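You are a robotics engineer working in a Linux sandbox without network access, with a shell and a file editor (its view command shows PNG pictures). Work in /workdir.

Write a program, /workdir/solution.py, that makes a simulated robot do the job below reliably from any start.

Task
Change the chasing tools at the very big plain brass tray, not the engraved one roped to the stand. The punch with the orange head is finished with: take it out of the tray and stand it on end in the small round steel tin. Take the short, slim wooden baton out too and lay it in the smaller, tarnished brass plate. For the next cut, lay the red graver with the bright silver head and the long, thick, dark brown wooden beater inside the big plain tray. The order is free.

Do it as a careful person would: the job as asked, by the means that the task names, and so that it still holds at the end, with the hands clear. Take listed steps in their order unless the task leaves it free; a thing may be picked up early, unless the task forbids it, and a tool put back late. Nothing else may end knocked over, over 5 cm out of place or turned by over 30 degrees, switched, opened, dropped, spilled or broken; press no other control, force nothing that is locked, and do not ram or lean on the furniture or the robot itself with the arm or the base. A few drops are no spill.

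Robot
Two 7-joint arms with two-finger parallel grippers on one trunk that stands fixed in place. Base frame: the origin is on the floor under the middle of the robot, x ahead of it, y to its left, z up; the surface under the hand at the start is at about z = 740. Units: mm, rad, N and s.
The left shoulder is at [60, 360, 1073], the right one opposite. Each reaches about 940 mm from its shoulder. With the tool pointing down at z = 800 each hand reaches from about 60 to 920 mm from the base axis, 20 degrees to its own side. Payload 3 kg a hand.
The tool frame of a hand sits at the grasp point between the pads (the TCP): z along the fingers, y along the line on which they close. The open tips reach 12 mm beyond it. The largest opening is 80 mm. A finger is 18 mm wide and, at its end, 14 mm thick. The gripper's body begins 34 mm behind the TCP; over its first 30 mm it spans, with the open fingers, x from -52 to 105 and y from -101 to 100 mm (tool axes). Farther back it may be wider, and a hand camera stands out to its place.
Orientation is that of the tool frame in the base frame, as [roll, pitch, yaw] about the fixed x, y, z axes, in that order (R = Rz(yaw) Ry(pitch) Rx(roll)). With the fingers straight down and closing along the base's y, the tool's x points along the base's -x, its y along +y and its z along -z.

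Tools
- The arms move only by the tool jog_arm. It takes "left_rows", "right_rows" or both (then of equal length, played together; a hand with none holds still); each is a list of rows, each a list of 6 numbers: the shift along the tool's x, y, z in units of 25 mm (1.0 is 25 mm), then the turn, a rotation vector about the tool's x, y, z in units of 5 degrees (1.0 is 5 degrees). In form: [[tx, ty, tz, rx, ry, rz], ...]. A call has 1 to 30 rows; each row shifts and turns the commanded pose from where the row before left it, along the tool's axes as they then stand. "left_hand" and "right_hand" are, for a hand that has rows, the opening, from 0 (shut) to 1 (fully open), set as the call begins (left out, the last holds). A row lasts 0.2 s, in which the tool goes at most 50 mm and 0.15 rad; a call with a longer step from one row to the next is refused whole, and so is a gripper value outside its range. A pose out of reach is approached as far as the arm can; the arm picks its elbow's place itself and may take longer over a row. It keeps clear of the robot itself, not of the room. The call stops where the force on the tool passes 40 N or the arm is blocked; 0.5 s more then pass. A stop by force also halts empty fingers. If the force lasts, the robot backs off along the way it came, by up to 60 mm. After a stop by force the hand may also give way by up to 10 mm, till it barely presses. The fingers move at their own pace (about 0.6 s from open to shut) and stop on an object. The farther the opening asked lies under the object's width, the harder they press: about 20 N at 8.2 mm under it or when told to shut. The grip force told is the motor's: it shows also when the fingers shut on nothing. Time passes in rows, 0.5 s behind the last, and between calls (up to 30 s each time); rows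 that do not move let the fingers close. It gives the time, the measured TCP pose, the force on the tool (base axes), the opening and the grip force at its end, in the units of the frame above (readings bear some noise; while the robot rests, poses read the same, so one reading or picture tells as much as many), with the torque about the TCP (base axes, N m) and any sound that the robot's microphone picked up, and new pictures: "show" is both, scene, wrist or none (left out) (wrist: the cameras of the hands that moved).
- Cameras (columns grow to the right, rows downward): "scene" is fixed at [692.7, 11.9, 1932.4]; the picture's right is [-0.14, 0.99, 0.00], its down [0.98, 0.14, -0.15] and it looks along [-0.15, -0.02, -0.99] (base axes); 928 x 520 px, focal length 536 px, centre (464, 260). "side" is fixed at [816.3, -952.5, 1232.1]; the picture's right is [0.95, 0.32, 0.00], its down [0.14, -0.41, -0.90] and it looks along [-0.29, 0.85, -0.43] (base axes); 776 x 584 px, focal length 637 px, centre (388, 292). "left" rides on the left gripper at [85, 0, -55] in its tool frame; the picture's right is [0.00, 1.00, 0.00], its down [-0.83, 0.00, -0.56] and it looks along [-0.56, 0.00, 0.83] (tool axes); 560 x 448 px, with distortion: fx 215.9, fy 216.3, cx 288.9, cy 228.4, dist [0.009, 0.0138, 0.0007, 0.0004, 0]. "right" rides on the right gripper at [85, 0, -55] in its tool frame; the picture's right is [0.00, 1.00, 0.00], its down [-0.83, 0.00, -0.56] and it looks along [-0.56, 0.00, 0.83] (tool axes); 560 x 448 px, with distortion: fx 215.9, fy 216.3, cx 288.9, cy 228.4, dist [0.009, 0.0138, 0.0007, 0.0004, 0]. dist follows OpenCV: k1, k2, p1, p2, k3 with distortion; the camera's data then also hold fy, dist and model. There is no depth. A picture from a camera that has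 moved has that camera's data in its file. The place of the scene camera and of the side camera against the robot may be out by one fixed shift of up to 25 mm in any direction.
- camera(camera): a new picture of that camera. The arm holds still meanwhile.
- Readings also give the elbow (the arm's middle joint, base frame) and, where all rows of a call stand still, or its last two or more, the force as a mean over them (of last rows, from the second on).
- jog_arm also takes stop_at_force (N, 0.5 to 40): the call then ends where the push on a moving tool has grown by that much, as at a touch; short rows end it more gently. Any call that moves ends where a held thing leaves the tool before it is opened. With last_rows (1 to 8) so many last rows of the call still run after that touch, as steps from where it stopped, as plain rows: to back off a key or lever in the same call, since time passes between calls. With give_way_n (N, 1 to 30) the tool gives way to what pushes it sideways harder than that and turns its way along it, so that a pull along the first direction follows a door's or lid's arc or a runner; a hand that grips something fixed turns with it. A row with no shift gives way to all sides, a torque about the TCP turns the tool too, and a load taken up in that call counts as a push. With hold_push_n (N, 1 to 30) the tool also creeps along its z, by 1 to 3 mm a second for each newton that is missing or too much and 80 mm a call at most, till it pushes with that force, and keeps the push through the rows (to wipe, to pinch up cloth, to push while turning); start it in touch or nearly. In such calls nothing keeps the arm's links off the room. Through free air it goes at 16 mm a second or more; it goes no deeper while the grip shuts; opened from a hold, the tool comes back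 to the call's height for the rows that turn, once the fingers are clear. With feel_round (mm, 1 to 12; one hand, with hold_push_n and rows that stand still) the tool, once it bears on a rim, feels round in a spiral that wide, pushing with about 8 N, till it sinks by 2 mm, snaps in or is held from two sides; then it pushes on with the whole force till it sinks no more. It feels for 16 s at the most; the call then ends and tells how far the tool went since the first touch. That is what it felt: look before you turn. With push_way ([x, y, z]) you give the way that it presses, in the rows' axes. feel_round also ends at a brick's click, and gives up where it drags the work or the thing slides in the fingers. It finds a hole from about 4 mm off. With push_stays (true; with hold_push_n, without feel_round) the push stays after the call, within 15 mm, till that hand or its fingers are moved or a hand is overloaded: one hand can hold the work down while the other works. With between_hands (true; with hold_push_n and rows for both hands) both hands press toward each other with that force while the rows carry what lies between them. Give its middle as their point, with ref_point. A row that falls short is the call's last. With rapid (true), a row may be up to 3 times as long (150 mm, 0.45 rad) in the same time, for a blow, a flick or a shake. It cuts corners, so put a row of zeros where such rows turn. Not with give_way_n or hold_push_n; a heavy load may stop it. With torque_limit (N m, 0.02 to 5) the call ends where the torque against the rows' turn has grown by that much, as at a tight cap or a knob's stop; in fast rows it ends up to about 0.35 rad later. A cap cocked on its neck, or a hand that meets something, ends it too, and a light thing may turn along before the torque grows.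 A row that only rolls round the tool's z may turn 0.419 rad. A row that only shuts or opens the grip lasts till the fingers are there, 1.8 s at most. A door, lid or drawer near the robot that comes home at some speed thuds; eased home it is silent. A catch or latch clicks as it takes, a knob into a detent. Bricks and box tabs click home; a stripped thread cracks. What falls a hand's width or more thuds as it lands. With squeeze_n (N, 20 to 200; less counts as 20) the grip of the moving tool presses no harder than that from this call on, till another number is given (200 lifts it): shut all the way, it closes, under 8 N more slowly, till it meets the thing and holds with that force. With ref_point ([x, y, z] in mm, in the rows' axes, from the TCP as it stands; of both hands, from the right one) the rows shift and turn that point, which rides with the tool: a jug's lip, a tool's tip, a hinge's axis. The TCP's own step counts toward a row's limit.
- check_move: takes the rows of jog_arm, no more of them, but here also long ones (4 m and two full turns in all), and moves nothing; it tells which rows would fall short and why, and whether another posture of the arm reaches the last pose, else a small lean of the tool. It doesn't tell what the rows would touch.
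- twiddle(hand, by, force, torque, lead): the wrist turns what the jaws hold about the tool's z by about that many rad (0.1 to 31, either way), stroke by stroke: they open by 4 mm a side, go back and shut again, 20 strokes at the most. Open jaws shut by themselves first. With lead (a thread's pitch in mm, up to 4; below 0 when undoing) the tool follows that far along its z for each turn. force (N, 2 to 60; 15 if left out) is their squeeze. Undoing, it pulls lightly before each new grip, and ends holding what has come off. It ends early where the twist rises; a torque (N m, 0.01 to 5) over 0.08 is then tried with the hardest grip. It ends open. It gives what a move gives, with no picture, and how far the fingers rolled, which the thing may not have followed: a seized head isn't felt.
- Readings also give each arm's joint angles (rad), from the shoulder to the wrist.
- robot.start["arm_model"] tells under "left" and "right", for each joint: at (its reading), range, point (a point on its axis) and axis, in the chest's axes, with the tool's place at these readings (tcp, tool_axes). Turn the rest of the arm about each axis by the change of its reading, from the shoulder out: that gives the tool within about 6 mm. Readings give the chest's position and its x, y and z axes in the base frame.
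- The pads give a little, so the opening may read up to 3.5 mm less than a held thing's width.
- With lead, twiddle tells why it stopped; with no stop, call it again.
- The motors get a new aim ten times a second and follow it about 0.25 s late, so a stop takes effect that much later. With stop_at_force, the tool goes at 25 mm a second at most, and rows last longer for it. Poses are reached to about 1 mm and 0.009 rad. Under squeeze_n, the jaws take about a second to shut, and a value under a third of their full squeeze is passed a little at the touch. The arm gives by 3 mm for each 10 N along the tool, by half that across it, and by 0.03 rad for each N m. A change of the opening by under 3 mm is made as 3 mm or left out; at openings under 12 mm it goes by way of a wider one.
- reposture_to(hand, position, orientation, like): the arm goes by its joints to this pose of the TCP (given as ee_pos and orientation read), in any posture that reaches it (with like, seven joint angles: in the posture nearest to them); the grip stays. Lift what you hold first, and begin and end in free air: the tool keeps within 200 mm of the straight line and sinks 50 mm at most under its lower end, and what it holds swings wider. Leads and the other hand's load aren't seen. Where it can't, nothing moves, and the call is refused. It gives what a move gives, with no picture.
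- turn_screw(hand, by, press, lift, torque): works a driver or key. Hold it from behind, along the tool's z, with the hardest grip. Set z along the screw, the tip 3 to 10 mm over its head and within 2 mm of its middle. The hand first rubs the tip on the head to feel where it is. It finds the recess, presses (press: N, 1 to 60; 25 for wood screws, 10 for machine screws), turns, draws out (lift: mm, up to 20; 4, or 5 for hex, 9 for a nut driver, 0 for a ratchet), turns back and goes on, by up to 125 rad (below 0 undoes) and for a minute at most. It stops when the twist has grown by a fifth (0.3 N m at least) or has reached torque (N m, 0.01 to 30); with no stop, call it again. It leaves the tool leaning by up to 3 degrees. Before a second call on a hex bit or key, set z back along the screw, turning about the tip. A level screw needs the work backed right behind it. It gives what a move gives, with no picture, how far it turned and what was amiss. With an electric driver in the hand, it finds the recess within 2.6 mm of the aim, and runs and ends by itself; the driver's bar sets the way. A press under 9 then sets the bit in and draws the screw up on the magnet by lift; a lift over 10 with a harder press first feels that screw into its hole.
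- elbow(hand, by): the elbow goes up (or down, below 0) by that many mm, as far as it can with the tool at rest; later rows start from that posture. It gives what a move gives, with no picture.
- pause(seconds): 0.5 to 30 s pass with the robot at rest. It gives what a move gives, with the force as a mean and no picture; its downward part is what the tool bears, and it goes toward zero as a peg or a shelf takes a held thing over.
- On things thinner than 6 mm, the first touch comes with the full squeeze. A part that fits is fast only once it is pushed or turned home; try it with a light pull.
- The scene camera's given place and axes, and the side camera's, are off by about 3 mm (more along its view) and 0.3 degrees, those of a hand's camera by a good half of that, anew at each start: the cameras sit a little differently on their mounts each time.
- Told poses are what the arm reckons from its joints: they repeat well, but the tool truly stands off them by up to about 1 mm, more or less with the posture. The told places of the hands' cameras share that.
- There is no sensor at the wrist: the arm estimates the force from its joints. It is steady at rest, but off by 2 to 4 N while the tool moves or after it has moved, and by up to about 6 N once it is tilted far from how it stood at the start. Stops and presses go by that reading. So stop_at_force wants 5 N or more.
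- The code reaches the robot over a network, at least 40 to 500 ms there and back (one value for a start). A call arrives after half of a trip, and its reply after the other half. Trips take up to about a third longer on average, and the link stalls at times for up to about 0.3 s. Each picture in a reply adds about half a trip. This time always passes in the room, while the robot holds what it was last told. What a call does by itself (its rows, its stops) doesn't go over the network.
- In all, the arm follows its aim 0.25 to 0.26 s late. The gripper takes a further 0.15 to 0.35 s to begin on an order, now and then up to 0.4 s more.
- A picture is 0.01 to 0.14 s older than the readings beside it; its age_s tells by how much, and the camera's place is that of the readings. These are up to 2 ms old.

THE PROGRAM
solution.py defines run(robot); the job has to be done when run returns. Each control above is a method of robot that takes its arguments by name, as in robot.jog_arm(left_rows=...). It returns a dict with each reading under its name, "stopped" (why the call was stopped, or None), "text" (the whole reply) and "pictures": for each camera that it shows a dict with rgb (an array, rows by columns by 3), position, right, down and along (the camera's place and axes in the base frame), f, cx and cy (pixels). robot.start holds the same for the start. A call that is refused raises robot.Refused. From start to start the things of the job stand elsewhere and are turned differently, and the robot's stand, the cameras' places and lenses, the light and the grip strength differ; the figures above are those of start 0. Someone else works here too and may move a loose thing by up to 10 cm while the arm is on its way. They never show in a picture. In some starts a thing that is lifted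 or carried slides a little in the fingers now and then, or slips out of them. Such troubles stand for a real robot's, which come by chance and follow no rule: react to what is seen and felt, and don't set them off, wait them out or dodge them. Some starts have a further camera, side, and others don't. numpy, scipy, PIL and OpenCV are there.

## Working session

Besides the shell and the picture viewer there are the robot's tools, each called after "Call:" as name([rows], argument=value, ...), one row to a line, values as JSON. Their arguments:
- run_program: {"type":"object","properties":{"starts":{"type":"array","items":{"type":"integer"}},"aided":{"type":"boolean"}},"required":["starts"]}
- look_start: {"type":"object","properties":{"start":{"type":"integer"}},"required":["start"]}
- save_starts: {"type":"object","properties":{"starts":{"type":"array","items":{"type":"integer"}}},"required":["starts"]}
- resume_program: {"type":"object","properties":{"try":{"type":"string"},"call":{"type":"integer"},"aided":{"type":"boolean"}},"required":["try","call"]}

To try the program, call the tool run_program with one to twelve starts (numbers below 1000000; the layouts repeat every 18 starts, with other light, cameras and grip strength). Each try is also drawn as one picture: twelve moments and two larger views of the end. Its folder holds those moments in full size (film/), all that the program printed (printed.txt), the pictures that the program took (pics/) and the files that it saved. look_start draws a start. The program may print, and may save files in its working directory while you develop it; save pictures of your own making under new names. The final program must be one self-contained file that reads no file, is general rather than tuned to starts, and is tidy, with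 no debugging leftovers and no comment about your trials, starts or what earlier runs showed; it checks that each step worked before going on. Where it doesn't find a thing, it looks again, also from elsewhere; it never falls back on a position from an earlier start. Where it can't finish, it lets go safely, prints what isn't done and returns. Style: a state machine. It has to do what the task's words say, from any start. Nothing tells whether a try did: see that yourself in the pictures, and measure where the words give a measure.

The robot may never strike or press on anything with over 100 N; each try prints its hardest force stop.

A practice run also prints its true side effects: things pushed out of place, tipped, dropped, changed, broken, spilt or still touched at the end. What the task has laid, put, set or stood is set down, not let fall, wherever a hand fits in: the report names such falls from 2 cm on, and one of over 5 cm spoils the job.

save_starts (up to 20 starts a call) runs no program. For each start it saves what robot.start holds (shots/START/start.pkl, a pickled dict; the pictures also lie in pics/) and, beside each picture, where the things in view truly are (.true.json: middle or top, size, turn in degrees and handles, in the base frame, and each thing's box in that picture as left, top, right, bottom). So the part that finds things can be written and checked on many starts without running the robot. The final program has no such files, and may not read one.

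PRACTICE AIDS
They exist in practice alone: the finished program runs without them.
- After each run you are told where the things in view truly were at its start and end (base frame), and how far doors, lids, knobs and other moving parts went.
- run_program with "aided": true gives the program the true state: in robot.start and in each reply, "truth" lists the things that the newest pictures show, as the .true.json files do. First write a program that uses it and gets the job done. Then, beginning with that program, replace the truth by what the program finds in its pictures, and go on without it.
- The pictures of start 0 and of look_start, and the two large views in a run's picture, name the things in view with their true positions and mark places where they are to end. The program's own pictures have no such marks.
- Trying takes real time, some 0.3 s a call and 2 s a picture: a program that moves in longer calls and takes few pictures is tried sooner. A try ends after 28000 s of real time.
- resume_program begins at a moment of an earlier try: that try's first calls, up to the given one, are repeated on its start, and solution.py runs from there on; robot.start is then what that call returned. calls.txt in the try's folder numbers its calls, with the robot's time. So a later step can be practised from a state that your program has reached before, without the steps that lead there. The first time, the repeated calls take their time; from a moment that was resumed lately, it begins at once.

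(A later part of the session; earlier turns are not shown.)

```bash
cd /workdir && ls -la . src dev && cat src/a_things.py src/b_arm.py
```

```text
.:
total 80
drwxr-xr-x 10 agent agent  4096 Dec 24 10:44 .
drwxr-xr-x 22 root  root   4096 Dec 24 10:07 ..
drwxr-xr-x  2 agent agent  4096 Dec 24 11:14 __pycache__
drwxr-xr-x  2 agent agent  4096 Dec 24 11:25 dev
drwxr-xr-x  2 agent agent  4096 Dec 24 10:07 pics
drwxr-xr-x 23 agent agent  4096 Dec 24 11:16 runs
drwxr-xr-x 20 agent agent  4096 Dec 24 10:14 shots
-rw-r--r--  1 agent agent 40424 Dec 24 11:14 solution.py
drwxr-xr-x  2 agent agent  4096 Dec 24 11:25 src
drwxr-xr-x  3 agent agent  4096 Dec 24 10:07 start0
drwxr-xr-x  2 agent agent  4096 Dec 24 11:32 v

dev:
total 100
drwxr-xr-x  2 agent agent 4096 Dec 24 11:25 .
drwxr-xr-x 10 agent agent 4096 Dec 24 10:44 ..
-rw-r--r--  1 agent agent 2452 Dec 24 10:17 base.py
-rwxr-xr-x  1 agent agent  193 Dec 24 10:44 build.sh
-rw-r--r--  1 agent agent 2416 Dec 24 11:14 c_truth.py
-rw-r--r--  1 agent agent  482 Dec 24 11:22 data.py
-rw-r--r--  1 agent agent 1189 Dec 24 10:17 e1.py
-rw-r--r--  1 agent agent 1065 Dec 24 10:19 e2.py
-rw-r--r--  1 agent agent 1125 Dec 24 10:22 e3.py
-rw-r--r--  1 agent agent 1198 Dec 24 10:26 e4.py
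-rw-r--r--  1 agent agent   83 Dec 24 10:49 e5.py
-rw-r--r--  1 agent agent 1116 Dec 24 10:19 geo.py
-rw-r--r--  1 agent agent 1028 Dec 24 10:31 k2.py
-rw-r--r--  1 agent agent 2721 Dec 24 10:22 kin.py
-rw-r--r--  1 agent agent  788 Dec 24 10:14 mont.py
-rw-r--r--  1 agent agent 1657 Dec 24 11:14 plantest.py
-rw-r--r--  1 agent agent 1201 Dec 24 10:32 rect.py
-rw-r--r--  1 agent agent  680 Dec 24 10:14 summ.py
-rw-r--r--  1 agent agent  686 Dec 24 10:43 t1.py
-rw-r--r--  1 agent agent 1885 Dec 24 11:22 t2.py
-rw-r--r--  1 agent agent 3242 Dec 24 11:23 t3.py
-rw-r--r--  1 agent agent 4191 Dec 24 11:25 vis.py
-rw-r--r--  1 agent agent  577 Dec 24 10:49 x5.py
-rw-r--r--  1 agent agent 1084 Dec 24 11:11 x6.py

src:
total 68
drwxr-xr-x  2 agent agent  4096 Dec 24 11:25 .
drwxr-xr-x 10 agent agent  4096 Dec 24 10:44 ..
-rw-r--r--  1 agent agent  6104 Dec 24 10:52 a_things.py
-rw-r--r--  1 agent agent 11855 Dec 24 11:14 b_arm.py
-rw-r--r--  1 agent agent 14716 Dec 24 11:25 c_vision.py
-rw-r--r--  1 agent agent  9855 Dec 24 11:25 d_plan.py
-rw-r--r--  1 agent agent 10498 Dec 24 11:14 e_job.py
"""Change the chasing tools at the big plain brass tray.

The punch goes on end into the tin, the baton into the tarnished plate, the
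graver and the beater into the tray.  Lengths are mm and angles are degrees,
in the robot's base frame, unless a comment says otherwise.
"""
import enum
import itertools
from dataclasses import dataclass, field, replace

import cv2
import numpy as np
from scipy import ndimage, optimize
from scipy.spatial.transform import Rotation

TABLE = 740.0
UP = np.array([0.0, 0.0, 1.0])
HANDS = ("left", "right")


def unit(vector):
    return vector / np.linalg.norm(vector, axis=-1, keepdims=True)


def heading(yaw):
    return np.array([np.cos(np.radians(yaw)), np.sin(np.radians(yaw)), 0.0])


def bearing(vector):
    return float(np.degrees(np.arctan2(vector[1], vector[0])))


def wrap(angle):
    return (angle + 180.0) % 360.0 - 180.0


def apart(a, b):
    """Distance in the plane of the bench."""
    return np.linalg.norm(np.asarray(a)[..., :2] - np.asarray(b)[..., :2], axis=-1)


# ---------------------------------------------------------------- the things

@dataclass(frozen=True, eq=False)
class Vessel:
    """A round vessel; wall lists (radius, height) from the floor's edge to the rim."""
    name: str
    wall: tuple

    @property
    def floor_radius(self):
        return self.wall[0][0]

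    @property
    def floor(self):
        return self.wall[0][1]

    @property
    def radius(self):
        return self.wall[-1][0]

    @property
    def height(self):
        return self.wall[-1][1]


@dataclass(frozen=True, eq=False)
class Rod:
    """A tool; widths and heights are those at its handle end and its working end."""
    name: str
    length: float
    widths: tuple
    heights: tuple
    home: Vessel

    def width(self, along):
        return np.interp(along, (-self.length / 2, self.length / 2), self.widths)

    def height(self, along):
        return np.interp(along, (-self.length / 2, self.length / 2), self.heights)


TRAY = Vessel("big plain tray", ((165, 9.5), (179, 16), (194, 28), (209, 55), (221, 65), (230, 65)))
PLATE = Vessel("tarnished plate", ((106, 7), (114, 19), (118, 23), (121.5, 23)))
TIN = Vessel("steel tin", ((30.5, 4), (31, 70), (33.5, 70)))
PUNCH = Rod("orange-headed punch", 86, (14, 7), (14, 7), TIN)
BATON = Rod("short baton", 197, (22, 28), (18, 22), PLATE)
GRAVER = Rod("red graver", 98, (16, 8), (16, 8), TRAY)
BEATER = Rod("dark beater", 333, (36, 58), (26, 40), TRAY)
VESSELS = (TRAY, PLATE, TIN)
RODS = (BATON, PUNCH, BEATER, GRAVER)


@dataclass
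class Spot:
    """Where a thing is: the middle of its underside, its heading and the slope under it."""
    at: np.ndarray
    yaw: float = 0.0
    slope: np.ndarray = field(default_factory=lambda: np.zeros(2))
    on_end: bool = False

    def level(self, points):
        """Height of the underside's plane at these points."""
        return self.at[2] + (np.asarray(points)[..., :2] - self.at[:2]) @ self.slope

    def along(self, distance):
        points = self.at + np.multiply.outer(distance, heading(self.yaw))
        points[..., 2] = self.level(points)
        return points

    def turned(self, angle, pivot):
        """The same rod, turned about a place on it."""
        return replace(self, at=self.along(pivot) - pivot * heading(self.yaw + angle), yaw=self.yaw + angle)


class Bench(dict):
    """What is known of the bench: a Spot for each thing that has been found."""

    def vessel_at(self, point):
        for vessel in VESSELS:
            if vessel in self and apart(point, self[vessel].at) < vessel.radius:
                return vessel
        return None

    def rest(self, point, yaw):
        """The Spot of a rod that lies flat with its middle over this point."""
        vessel = self.vessel_at(point)
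        if vessel is None:
            return Spot(np.array([point[0], point[1], TABLE]), yaw)
        base = self[vessel]
        return Spot(np.array([point[0], point[1], base.level(point) + vessel.floor]), yaw, base.slope)

    def is_home(self, rod):
        if rod not in self or rod.home not in self:
            return False
        spot = self[rod]
        if rod is PUNCH:
            return spot.on_end
        ends = spot.along(np.array([-0.5, 0.5]) * rod.length)
        return apart(ends, self[rod.home].at).max() < (rod.home.floor_radius + rod.home.radius) / 2

    def clearance(self, points, ignore=()):
        """Least distance of the points from the vessels' walls and from the rods."""
        least = np.inf
        for thing, spot in self.items():
            if thing in ignore:
                continue
            if isinstance(thing, Vessel):
                table = WALL_DISTANCE[thing]
                radius = np.clip(apart(points, spot.at), 0, table.shape[1] - 1).astype(int)
                height = np.clip(points[:, 2] - spot.level(points), 0, table.shape[0] - 1).astype(int)
                distance = table[height, radius]
            elif spot.on_end:
                distance = np.hypot(np.maximum(apart(points, spot.at) - TIN.radius, 0),
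                                    np.maximum(points[:, 2] - spot.at[2] - thing.length, 0))
            else:
                along = (points - spot.at) @ heading(spot.yaw)
                across = (points - spot.at) @ heading(spot.yaw + 90)
                outside = (np.abs(along) - thing.length / 2, np.abs(across) - thing.width(along) / 2,
                           points[:, 2] - spot.level(points) - thing.height(along))
                distance = np.linalg.norm(np.maximum(outside, 0), axis=0)
            least = min(least, float(distance.min()))
        return least


def wall_distance(vessel, margin=60):
    """Table of the distance from a vessel's wall, by height and radius."""
    free = np.ones((int(vessel.height) + margin, int(vessel.radius) + margin), np.uint8)
    outline = [(vessel.floor_radius, 0), *vessel.wall, (vessel.radius, 0)]
    cv2.fillPoly(free, [np.rint(outline).astype(np.int32)], 0)
    return ndimage.distance_transform_edt(free)


WALL_DISTANCE = {vessel: wall_distance(vessel) for vessel in VESSELS}


# ------------------------------------------------------------------ the arms

MAX_ROWS = 30


@dataclass
class Pose:
    """A pose of the TCP.

    With pitch and roll at 0 the fingers point down and the hand's camera looks
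    toward yaw.  Pitch swings the fingers toward yaw, roll swings them to its left.
    """
    at: np.ndarray
    yaw: float
    pitch: float = 0.0
    roll: float = 0.0

    @property
    def axes(self):
        turn = Rotation.from_euler("ZXY", [self.yaw, self.roll, -self.pitch], degrees=True)
        return turn.as_matrix() * [-1, 1, -1]

    def moved(self, shift):
        return replace(self, at=self.at + shift)

    def at_height(self, height):
        return self.moved((height - self.at[2]) * UP)

    def toward(self, other, share):
        mine = np.array([*self.at, self.yaw, self.pitch, self.roll])
        blend = mine + share * (np.array([*other.at, other.yaw, other.pitch, other.roll]) - mine)
        return Pose(blend[:3], *blend[3:])

    def differs(self, other, shift=0.1, turn=0.002):
        return np.linalg.norm(self.at - other.at) > shift or np.abs(self.axes - other.axes).max() > turn

    def to_base(self, points):
        return self.at + np.asarray(points) @ self.axes.T


def box_points(xs, ys, zs, spacing=8.0):
    """Points on the surface of a box."""
    grids = [np.linspace(a, b, max(2, int(np.ceil(abs(b - a) / spacing)) + 1)) for a, b in (xs, ys, zs)]
    points = np.stack(np.meshgrid(*grids), -1).reshape(-1, 3)
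    return points[np.any([np.isin(points[:, k], grid[[0, -1]]) for k, grid in enumerate(grids)], axis=0)]


HAND_BODY = np.vstack([
    box_points((-20, 20), (-96, 96), (-44, -35)),           # palm
    box_points((-26, 26), (-102, 102), (-70, -45), 12),
    box_points((-32, 32), (-102, 102), (-110, -70), 16),
    box_points((-52, -26), (-17, 17), (-88, -44), 12),      # block opposite the camera
    box_points((-45, 45), (-45, 45), (-170, -110), 20),     # wrist
    [(x, y, z) for y in (-14, 0, 14)                        # camera and its stalk
     for x, z in ((78, -66), (89, -58), (100, -50), (107, -60), (113, -70), (92, -88), (55, -78))],
])
FINGER_TIP = 12.0
FINGER_HALF_WIDTH = 9.0


def finger_points(opening):
    inner = opening / 2
    one = np.vstack([box_points((-9, 9), (inner, inner + 14), (-10, FINGER_TIP), 6),
                     box_points((-10, 10), (inner + 8, inner + 26), (-34, -20), 8)])
    return np.vstack([one, one * [1, -1, 1]])


def tip_depth(pose, opening):
    """How far the fingers reach below the TCP."""
    corner = (FINGER_HALF_WIDTH, opening / 2 + 14, FINGER_TIP)
    return float(np.abs(pose.axes[2]) @ corner)


class Kinematics:
    """Tells whether an arm takes a pose at ease, with its elbow up."""
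    STRETCH = 711.0     # shoulder to wrist
    MARGIN = 0.15       # rad, from the joints' ends
    STRAIGHT_ELBOW = 0.55

    def __init__(self, model, chest):
        self.rest = np.array(model["at"])
        self.limits = np.array(model["range"])
        self.points = np.array(model["point"]) + chest
        self.axes = unit(np.array(model["axis"]))
        self.tcp = np.array(model["tcp"]) + chest
        self.tool = Rotation.from_matrix(np.array(model["tool_axes"]).T).as_matrix()
        self.shoulder = self.points[0]
        wrist = (self.tcp - self.points[5]) @ self.tool
        self.wrist_back, self.wrist_aside = wrist[2], np.hypot(*wrist[:2])

    def azimuth(self, point):
        return bearing(point - self.shoulder)

    def spin(self, point, yaw):
        """The last joint's angle with the hand upright at this point and yaw."""
        turned = yaw - bearing(-self.tool[:, 0]) - self.azimuth(point) + self.azimuth(self.tcp)
        return self.rest[6] + np.sign(self.axes[6, 2]) * np.radians(turned)

    def unwound(self, pose, spin=None):
        """The same pose, with the yaw that puts the last joint nearest this angle, or the middle of its range."""
        spin = self.limits[6].mean() if spin is None else spin
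        yaws = [wrap(pose.yaw) + turns for turns in (-360, 0, 360)]
        return replace(pose, yaw=min(yaws, key=lambda yaw: abs(self.spin(pose.at, yaw) - spin)))

    def stretch(self, pose):
        along = pose.axes[:, 2]
        flange = pose.at - self.wrist_back * along - self.shoulder
        return np.hypot(flange @ along, np.linalg.norm(np.cross(flange, along)) - self.wrist_aside)

    def forward(self, joints):
        turn, shift, points, axes = np.eye(3), np.zeros(3), [], []
        for point, axis, angle in zip(self.points, self.axes, joints - self.rest):
            points.append(turn @ point + shift)
            axes.append(turn @ axis)
            joint = cv2.Rodrigues(axis * angle)[0]
            shift, turn = shift + turn @ (point - joint @ point), turn @ joint
        return turn @ self.tcp + shift, turn @ self.tool, np.array(points), np.array(axes)

    def posture(self, pose):
        """The joints' angles for the pose, or None if the arm does not take it at ease."""
        low, high = (self.limits + [self.MARGIN, -self.MARGIN]).T
        joints = self.rest.copy()
        joints[0] += np.sign(self.axes[0, 2]) * np.radians(self.azimuth(pose.at) - self.azimuth(self.tcp))
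        joints[6] = self.spin(pose.at, pose.yaw)
        if self.stretch(pose) > self.STRETCH or not low[6] < joints[6] < high[6]:
            return None
        upright = Pose(pose.at - self.wrist_back * (pose.axes[:, 2] + UP), pose.yaw)
        freedom = np.array([1, 1, 0.3, 1, 1, 1, 1])
        for share in np.clip(np.arange(-3, 22) / 8, 0, 1):
            aim = upright.toward(pose, share)
            tcp, tool, points, axes = self.forward(joints)
            error = np.r_[(aim.at - tcp) / 300, cv2.Rodrigues(aim.axes @ tool.T)[0].ravel()]
            if share == 1 and np.linalg.norm(error) < 2e-3:
                at_ease = np.all((joints > low) & (joints < high)) and abs(joints[4]) < 2.0 and joints[5] > 0.05
                return joints if at_ease else None
            jacobian = np.vstack([np.cross(axes, tcp - points).T / 300, axes.T]) * freedom
            step = freedom * (jacobian.T @ np.linalg.solve(jacobian @ jacobian.T + 1e-3 * np.eye(6), error))
            joints += step / max(1.0, np.abs(step).max() / 0.4)
            joints[3] = max(joints[3], self.STRAIGHT_ELBOW)
        return None


class Stopped(Exception):
    """A move was stopped or fell short."""


class Arm:
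    """Moves one hand and keeps track of the commanded pose."""
    FULL_OPENING = 80.0
    CLEAR_HEIGHT = 940.0        # of the TCP: an empty hand passes over the things of the job
    SWING_HEIGHT = 1030.0       # and swings round the shoulder at this height, within this radius
    SWING_RADIUS = 610.0

    def __init__(self, robot, hand):
        self.robot, self.hand = robot, hand
        self.side = 1 if hand == "left" else -1
        self.reading = robot.start
        self.model = Kinematics(robot.start["arm_model"][hand], np.array(robot.start["chest position"]))
        self.aim = self.pose

    @property
    def pose(self):
        axes = Rotation.from_euler("xyz", self.reading[self.hand + "_orientation"]).as_matrix()
        yaw, roll, pitch = Rotation.from_matrix(axes * [-1, 1, -1]).as_euler("ZXY", degrees=True)
        pose = Pose(np.array(self.reading[self.hand + "_ee_pos"]), yaw, -pitch, roll)
        return self.model.unwound(pose, self.reading[self.hand + "_joint angles"][6])

    @property
    def opening(self):
        return self.reading[self.hand + "_grip_width"]

    def jog(self, poses, opening=None, **options):
        """Play the poses as rows; returns why the call was stopped, or None."""
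        if opening is not None:
            options[self.hand + "_hand"] = float(np.clip(opening / self.FULL_OPENING, 0, 1))
        rows = []
        for start, goal in zip([self.aim, *poses], poses):
            turn = Rotation.from_matrix(start.axes.T @ goal.axes).as_rotvec(degrees=True)
            rows.append([*map(float, (goal.at - start.at) @ start.axes / 25), *map(float, turn / 5)])
        self.reading = self.robot.jog_arm(**{self.hand + "_rows": rows}, **options)
        arrived = not self.reading["stopped"] and not self.pose.differs(poses[-1], 3.0, 0.025)
        self.aim = poses[-1] if arrived else self.pose
        return self.reading["stopped"]

    def arc(self, goal, step):
        """Poses from here to the goal round the shoulder, a step apart at the most, easing in and out."""
        start, shoulder = self.aim, self.model.shoulder
        radii = apart([start.at, goal.at], shoulder)
        azimuths = np.array([self.model.azimuth(start.at), self.model.azimuth(goal.at)])
        way = np.linalg.norm([*np.diff(radii), *np.radians(np.diff(azimuths)) * radii.max(), goal.at[2] - start.at[2]])
        turn = np.hypot(goal.yaw - start.yaw, abs(goal.pitch - start.pitch) + abs(goal.roll - start.roll))
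        count = int(np.ceil(max(way / step, turn / min(7.5, step / 4)))) + 1
        speed = np.minimum(np.minimum(np.arange(1, count + 1), np.arange(count, 0, -1)), 2)
        poses = []
        for share in np.cumsum(speed) / speed.sum():
            pose = start.toward(goal, share)
            at = shoulder + np.interp(share, (0, 1), radii) * heading(np.interp(share, (0, 1), azimuths))
            poses.append(replace(pose, at=at).at_height(pose.at[2]))
        return poses

    def move(self, goal, step=45.0, opening=None):
        """Go to the goal through free air and check the arrival."""
        for _ in range(5):
            poses = self.arc(goal, step)
            if len(poses) > MAX_ROWS:
                poses = self.arc(poses[min(len(poses) // 2, MAX_ROWS - 4)], step)
            stopped = self.jog(poses, opening)
            if stopped:
                raise Stopped(f"{self.hand} hand: {stopped}")
            if not self.aim.differs(goal):
                return
        raise Stopped(f"{self.hand} hand fell short of its goal")

    def swung(self, pose):
        """The nearest pose from which the arm may swing freely."""
        outward = pose.at - self.model.shoulder
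        excess = max(0.0, apart(pose.at, self.model.shoulder) - self.SWING_RADIUS)
        drawn = Pose(pose.at - excess * heading(bearing(outward)), pose.yaw, np.clip(pose.pitch, -20, 0))
        return drawn.at_height(max(pose.at[2], self.SWING_HEIGHT))

    def travel(self, goal):
        """Take the empty hand over everything to the goal, with the arm in a fresh posture."""
        if not self.aim.differs(goal):
            return
        for leg in (self.aim.at_height(max(self.aim.at[2], self.CLEAR_HEIGHT)), self.swung(self.aim)):
            if leg.differs(self.aim, 5.0, 0.05):
                self.move(leg, opening=self.FULL_OPENING)
        ready = self.swung(goal)
        joints = self.model.posture(ready)
        self.reading = self.robot.reposture_to(
            hand=self.hand, position=ready.at.tolist(), like=None if joints is None else joints.tolist(),
            orientation=Rotation.from_matrix(ready.axes).as_euler("xyz").tolist())
        if self.reading["stopped"] or self.pose.differs(ready, 3.0, 0.025):
            self.aim = self.pose
            raise Stopped(f"{self.hand} hand: {self.reading['stopped']}")
        self.aim = ready
        for leg in (goal.at_height(max(goal.at[2], self.CLEAR_HEIGHT)), goal):
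            if leg.differs(self.aim):
                self.move(leg, opening=self.FULL_OPENING)

    def feel(self, goal, step):
        """Go toward the goal until something is touched; returns whether it was."""
        count = int(np.clip(np.ceil(np.linalg.norm(goal.at - self.aim.at) / step), 1, MAX_ROWS))
        return bool(self.jog([self.aim.toward(goal, (k + 1) / count) for k in range(count)], stop_at_force=7))

    def grip(self, opening):
        """Set the opening and wait for the fingers."""
        self.jog([self.aim] * 6, opening)
```

```bash
cd /workdir && cat src/c_vision.py
```

```text
# -------------------------------------------------------------------- seeing

@dataclass(frozen=True)
class Tint:
    """A surface colour: it lies between two points (log red/green, log green/blue)."""
    pale: tuple
    deep: tuple
    spread: float
    lightness: tuple = (-9.0, 9.0)      # log, against the picture's median

    def likeness(self, colour):
        offset, way = colour[..., :2] - np.float32(self.pale), np.float32(self.deep) - np.float32(self.pale)
        offset -= np.clip(offset @ way / (way @ way), 0, 1)[..., None] * way
        shade = colour[..., 2] - np.clip(colour[..., 2], *self.lightness)
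        return np.exp(-0.5 * (np.sum(offset ** 2, -1) / self.spread ** 2 + (shade / 0.2) ** 2))


ORANGE = Tint((0.27, 0.5), (0.39, 1.05), 0.07)
RED = Tint((0.65, -0.02), (1.25, -0.09), 0.11)
SILVER = Tint((-0.05, -0.06), (0.03, 0.06), 0.04, (-0.4, 9))
WOOD = Tint((0.06, 0.05), (0.15, 0.16), 0.02, (-0.55, 0.3))
DARK_WOOD = Tint((-0.04, -0.11), (0.18, 0.02), 0.035)
RUST = Tint((0.12, -0.03), (0.45, 0.2), 0.04)
BRASS = Tint((0.16, 0.22), (0.17, 0.36), 0.035)
SHADED_STEEL = Tint((0.0, 0.03), (0.08, 0.18), 0.05, (-9, -0.45))


@dataclass
class Pattern:
    """What a thing looks like, as points in its own frame: along, across, up."""
    patches: list           # (tint, points, weight): where a colour is, or is not
    outline: np.ndarray     # points on its edges
    tangents: np.ndarray    # the way that the edge runs at each
    girth: np.ndarray       # half the height of the thing at each, toward its side
    cell: float             # of the coarse search
    least: float            # the score that tells that it is there


def rod_pattern(profile, bands, least):
    """profile lists (along, width, height); bands lists (tint, from, to, weight)."""
    stations, widths, heights = np.array(profile, float).T
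    length, margin = np.ptp(stations), 0.3 * widths.max() + 2

    def points(along, across, beyond, up):
        along, across = (grid.ravel() for grid in np.meshgrid(along, across))
        across = across * np.interp(along, stations, widths) / 2 + np.sign(across) * beyond
        return np.c_[along, across, up * np.interp(along, stations, heights)]

    patches = []
    for tint, first, last, weight in bands:
        inside = points(np.linspace(first + 1, last - 1, 14), (-0.6, 0, 0.6), 0, 0.8)
        past = points(np.array([first - margin, last + margin]), (-0.6, -0.2, 0.2, 0.6), 0, 0.5)
        beside = points(np.linspace(first, last, 12), (-1, 1), margin, 0.5)
        patches += [(tint, inside, weight)] + [(tint, np.vstack([past, beside]), -weight)] * (tint is not SILVER)
    sides = points(np.linspace(stations[0] + length / 40, stations[-1] - length / 40, 20), (-1, 1), 0, 0.5)
    blunt = [end for end, width in zip(stations[[0, -1]], widths[[0, -1]]) if width > 5]
    ends = points(np.array(blunt), np.linspace(-0.6, 0.6, 7), 0, 0.6)
    tangents = np.repeat([(1.0, 0, 0), (0, 1.0, 0)], (len(sides), len(ends)), axis=0)
    girth = np.r_[np.sign(sides[:, 1]) * sides[:, 2], np.zeros(len(ends))]
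    return Pattern(patches, np.vstack([sides, ends]), tangents, girth, length / 55, least)


def circle(radius, height, count):
    angles = np.linspace(0, 2 * np.pi, count, endpoint=False)
    return np.c_[radius * np.cos(angles), radius * np.sin(angles), np.full(count, float(height))]


def vessel_pattern(rings, patches, cell, least):
    """rings lists (radius, height) of its edges; patches lists (tint, radii, height, weight)."""
    outline = np.vstack([circle(radius, height, 72) for radius, height in rings])
    patches = [(tint, np.vstack([circle(radius, height, 20) for radius in radii]), weight)
               for tint, radii, height, weight in patches]
    return Pattern(patches, outline, unit(np.cross(UP, outline)), np.zeros(len(outline)), cell, least)


PATTERNS = {
    TRAY: vessel_pattern(((230, 63), (220, 65)), (), 4.0, 0.0),
    PLATE: vessel_pattern(((121.5, 22),), ((BRASS, (35, 65, 90), 7, 0.5), (BRASS, (138,), 0, -0.5)), 3.5, 0.0),
    TIN: vessel_pattern(((33.5, 70), (31, 70)), ((SHADED_STEEL, (12, 24), 70, 0.4),), 2.0, 0.0),
    PUNCH: rod_pattern(((-43, 14, 14), (0, 10.5, 12), (20, 7.5, 11), (32, 3, 10)),
                       ((ORANGE, -43, 0, 0.6), (RED, 0, 28, 0.4)), 0.0),
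    GRAVER: rod_pattern(((-49, 15, 15), (-24, 14, 14), (28, 9, 11), (39, 2, 9)),
                        ((SILVER, -49, -24, 0.3), (RED, -24, 34, 0.8)), 0.0),
    BATON: rod_pattern(((-98, 21, 18), (0, 26, 20), (98, 28, 22)), ((WOOD, -98, 98, 1.0),), 0.0),
    BEATER: rod_pattern(((-166, 34, 26), (-60, 37, 30), (0, 44, 33), (60, 52, 36), (166, 60, 40)),
                        ((DARK_WOOD, -140, 50, 0.65), (RUST, 75, 166, 0.35)), 0.0),
}
WORK_AREA = np.array([[200.0, -680.0], [1080.0, 760.0]])
EDGE_SCALE = 0.1        # the change of colour per pixel that counts as half an edge


def log_colours(rgb):
    return np.log(cv2.GaussianBlur(rgb.astype(np.float32), (0, 0), 0.7) + 4)


def colour_cast(picture):
    """The cast of a hand's camera, from the white body of the hand at the foot of its picture."""
    white = np.median(log_colours(picture["rgb"])[-23:-3, 200:-200], axis=(0, 1))
    return white - white[1]


def edge_tensor(colour):
    """The structure tensor (xx, xy, yy) of a colour picture."""
    scaled = colour * np.float32([2, 2, 1])
    dx, dy = (cv2.Sobel(scaled, cv2.CV_32F, *order, scale=0.125) for order in ((1, 0), (0, 1)))
    return np.dstack([np.sum(a * b, -1) for a, b in ((dx, dx), (dx, dy), (dy, dy))])


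class View:
    """A picture of a hand's camera, with the fingers and their load masked."""

    def __init__(self, picture, cast, pose, opening, hold=None):
        self.position = np.array(picture["position"], float)
        self.axes = np.array([picture["right"], picture["down"], picture["along"]], float).T
        self.focal = np.array([picture["f"], picture.get("fy", picture["f"])])
        self.centre = np.array([picture["cx"], picture["cy"]])
        self.distortion = picture.get("dist", np.zeros(5))
        red, green, blue = np.moveaxis(log_colours(picture["rgb"]) - cast, -1, 0)
        self.colour = np.dstack([red - green, green - blue, green - np.median(green[:len(green) * 5 // 8])])
        self.edges = edge_tensor(self.colour)
        self.clear = np.zeros(green.shape, np.float32)
        self.clear[3:len(green) * 7 // 8, 3:-3] = 1
        finger = np.vstack([box_points((-11, 11), (-2, 17), (-10, 14)), box_points((-14, 14), (4, 36), (-36, -26))])
        finger[:, 1] += opening / 2
        for shape in (finger, finger * [1, -1, 1], *([hold.bulk()] if hold else [])):
            points = pose.to_base(shape)
            pixels = self.project(points[(points - self.position) @ self.axes[:, 2] > 15])
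            cv2.fillConvexPoly(self.clear, cv2.convexHull(np.clip(pixels, -2000, 2000).astype(np.int32)), 0)

    def project(self, points):
        local = (points - self.position) @ self.axes
        x, y = np.moveaxis(np.clip(local[..., :2] / np.maximum(local[..., 2:], 1e-3), -3, 3), -1, 0)
        k1, k2, p1, p2, k3 = self.distortion
        r2 = x * x + y * y
        gain = 1 + r2 * (k1 + r2 * (k2 + r2 * k3))
        bent = (x * gain + 2 * p1 * x * y + p2 * (r2 + 2 * x * x), y * gain + p1 * (r2 + 2 * y * y) + 2 * p2 * x * y)
        return (np.stack(bent, -1) * self.focal + self.centre).astype(np.float32)

    def sample(self, picture, points):
        """The picture's values at a 2-d array of points, and how well each point is seen, from 0 to 1."""
        pixels = self.project(points)
        steepness = np.maximum(unit(self.position - points)[..., 2], 0)
        seen = cv2.remap(self.clear, pixels, None, cv2.INTER_NEAREST) * steepness ** 3
        return cv2.remap(picture, pixels, None, cv2.INTER_LINEAR), seen.astype(np.float32)


def placed(points, trials, directions=False):
    """A thing's points in the base frame, for each trial (x, y, z, yaw, slope in x, slope in y)."""
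    x, y, z, yaw, slope_x, slope_y = trials.T[..., None]
    cos, sin = np.cos(np.radians(yaw)), np.sin(np.radians(yaw))
    dx, dy = cos * points[:, 0] - sin * points[:, 1], sin * points[:, 0] + cos * points[:, 1]
    turned = np.stack([dx, dy, points[:, 2] + slope_x * dx + slope_y * dy], -1)
    return turned if directions else turned + trials[:, None, :3]


def outline_match(pattern, view, trials):
    """How plainly an edge runs along the outline at each of its points, and how well these are seen."""
    points, tangents = placed(pattern.outline, trials), placed(pattern.tangents, trials, True)
    across, ray = np.cross(UP, tangents), points - view.position
    half_width = np.abs(pattern.outline[:, 1])
    widening = np.hypot(half_width, pattern.girth * np.sum(ray * across, -1) / ray[..., 2]) - half_width
    points = points + (np.sign(pattern.girth) * widening)[..., None] * across
    tensor, seen = view.sample(view.edges, points)
    u, v = np.moveaxis(unit(view.project(points + tangents) - view.project(points) + 1e-6), -1, 0)
    xx, xy, yy = np.moveaxis(tensor, -1, 0)
    crosswise, lengthwise = (np.sqrt(np.maximum(change, 0)) for change in (
        xx * v * v - 2 * xy * u * v + yy * u * u, xx * u * u + 2 * xy * u * v + yy * v * v))
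    return (crosswise - lengthwise) / (crosswise + lengthwise + EDGE_SCALE), seen


def match(pattern, views, trials):
    """The score of each trial placing, and the share of its outline that some view shows."""
    def mean(samples):
        values, seen = (np.concatenate(parts, axis=1) for parts in zip(*samples))
        return np.sum(values * seen, 1) / (np.sum(seen, 1) + 0.01 * seen.shape[1] / len(views))

    outlines = [outline_match(pattern, view, trials) for view in views]
    score = mean(outlines)
    for tint, points, weight in pattern.patches:
        samples = (view.sample(view.colour, placed(points, trials)) for view in views)
        score += weight * mean((tint.likeness(colour), seen) for colour, seen in samples)
    return score, np.mean(np.max([seen for _, seen in outlines], axis=0) > 0.05, axis=1)


def refine(pattern, views, start, spread, rounds=9):
    """Climb from a rough placing to the best one near it; returns it with its score and its share in view."""
    random, middle, spread = np.random.default_rng(0), np.array(start, float), np.array(spread, float)
    for _ in range(rounds):
        trials = middle + spread * random.standard_normal((120, len(middle)))
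        best = trials[np.argsort(match(pattern, views, trials)[0])[-12:]]
        middle, spread = best.mean(0), 0.4 * spread + 0.6 * best.std(0)
    return middle, *np.ravel(match(pattern, views, middle[None]))


def search(pattern, views, area, level, yaws, count):
    """The likeliest rough placings (x, y, yaw) in an area, from the views laid flat at the thing's height."""
    cell, reach = pattern.cell, np.abs(pattern.outline[:, :2]).max() + 20
    xs, ys = (np.arange(low - reach, high + reach, cell) for low, high in area.T)
    grid = np.stack([*np.meshgrid(xs, ys), np.full((len(ys), len(xs)), level + pattern.outline[:, 2].mean())], -1)
    tints = list(dict.fromkeys(tint for tint, _, _ in pattern.patches))
    layers, weights = 0, 0.02
    for view in views:
        colour, seen = view.sample(view.colour, grid)
        xx, xy, yy = np.moveaxis(cv2.GaussianBlur(edge_tensor(colour), (0, 0), 0.7), -1, 0)
        strength = xx + yy + EDGE_SCALE ** 2 / 2
        maps = [(yy - xx) / strength, -2 * xy / strength, *(tint.likeness(colour) for tint in tints)]
        layers, weights = layers + np.array(maps) * seen, weights + seen
    layers = layers / weights
    half = int(reach / cell) + 3
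    scores = []
    for yaw in yaws:
        trial = np.array([[0, 0, 0, yaw, 0, 0]], float)
        twice = 2 * np.arctan2(*placed(pattern.tangents, trial, True)[0].T[1::-1])
        probes = [(0, pattern.outline, np.cos(twice)), (1, pattern.outline, np.sin(twice))]
        probes += [(2 + tints.index(tint), points, weight) for tint, points, weight in pattern.patches]
        kernels = np.zeros((len(layers), 2 * half + 1, 2 * half + 1), np.float32)
        for layer, points, weight in probes:
            columns, rows = np.rint(placed(points, trial)[0, :, :2] / cell).astype(int).T + half
            np.add.at(kernels[layer], (rows, columns), weight / len(points))
        scores.append(sum(cv2.filter2D(layer, -1, kernel, borderType=cv2.BORDER_CONSTANT)
                          for layer, kernel in zip(layers, kernels)))
    best, turn = np.max(scores, axis=0), np.argmax(scores, axis=0)
    inside = np.all((grid[..., :2] >= area[0]) & (grid[..., :2] <= area[1]), axis=-1)
    rows, columns = np.nonzero(inside & (best == ndimage.maximum_filter(best, 9)))
    return [(xs[columns[k]], ys[rows[k]], yaws[turn[rows[k], columns[k]]])
            for k in np.argsort(-best[rows, columns])[:count]]


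def stands_in_tin(views, tin):
    """Whether the punch's orange head shows in the mouth of the tin."""
    mouth = tin.at + np.stack([circle(radius, TIN.height, 90) for radius in range(6, 31, 2)])
    shares = []
    for view in views:
        colour, seen = view.sample(view.colour, mouth)
        shares.append(np.mean(ORANGE.likeness(colour) * (seen > 0)))
    return max(shares) > 0.012


def sightings(thing, views, bench, near):
    """The placings that fit the views best, each as (score, share in view, Spot)."""
    pattern, is_rod = PATTERNS[thing], isinstance(thing, Rod)
    area = WORK_AREA if near is None else np.clip(near.at[:2] + [[-140], [140]], *WORK_AREA)
    yaws = np.arange(0, 360, 7.5) if is_rod else [0.0]
    found = []
    for x, y, yaw in search(pattern, views, area, TABLE + 5 * is_rod, yaws, 3):
        start = bench.rest((x, y), yaw) if is_rod else Spot(np.array([x, y, TABLE]), 0, (near or Spot(UP)).slope)
        rise = 2.0 if is_rod and bench.vessel_at(start.at) is None else 0.0
        tilt = 0.02 if thing is TRAY and len(views) > 2 else 0.0
        spread = (pattern.cell, pattern.cell, rise, 3 * is_rod, tilt, tilt)
        for turn in (0, 180)[:1 + is_rod]:
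            best, score, share = refine(pattern, views, (*start.at, yaw + turn, *start.slope), spread)
            found.append((score, share, Spot(best[:3], wrap(best[3]), best[4:])))
    return sorted(found, key=lambda sighting: -sighting[0])


def locate(thing, views, bench, near=None):
    """The Spot where the views show the thing, on the whole bench or near a former Spot; else None."""
    if thing is PUNCH and TIN in bench and stands_in_tin(views, bench[TIN]):
        return Spot(bench[TIN].at, on_end=True)
    return next((spot for score, share, spot in sightings(thing, views, bench, near)
                 if score > PATTERNS[thing].least and share > 0.4), None)
```

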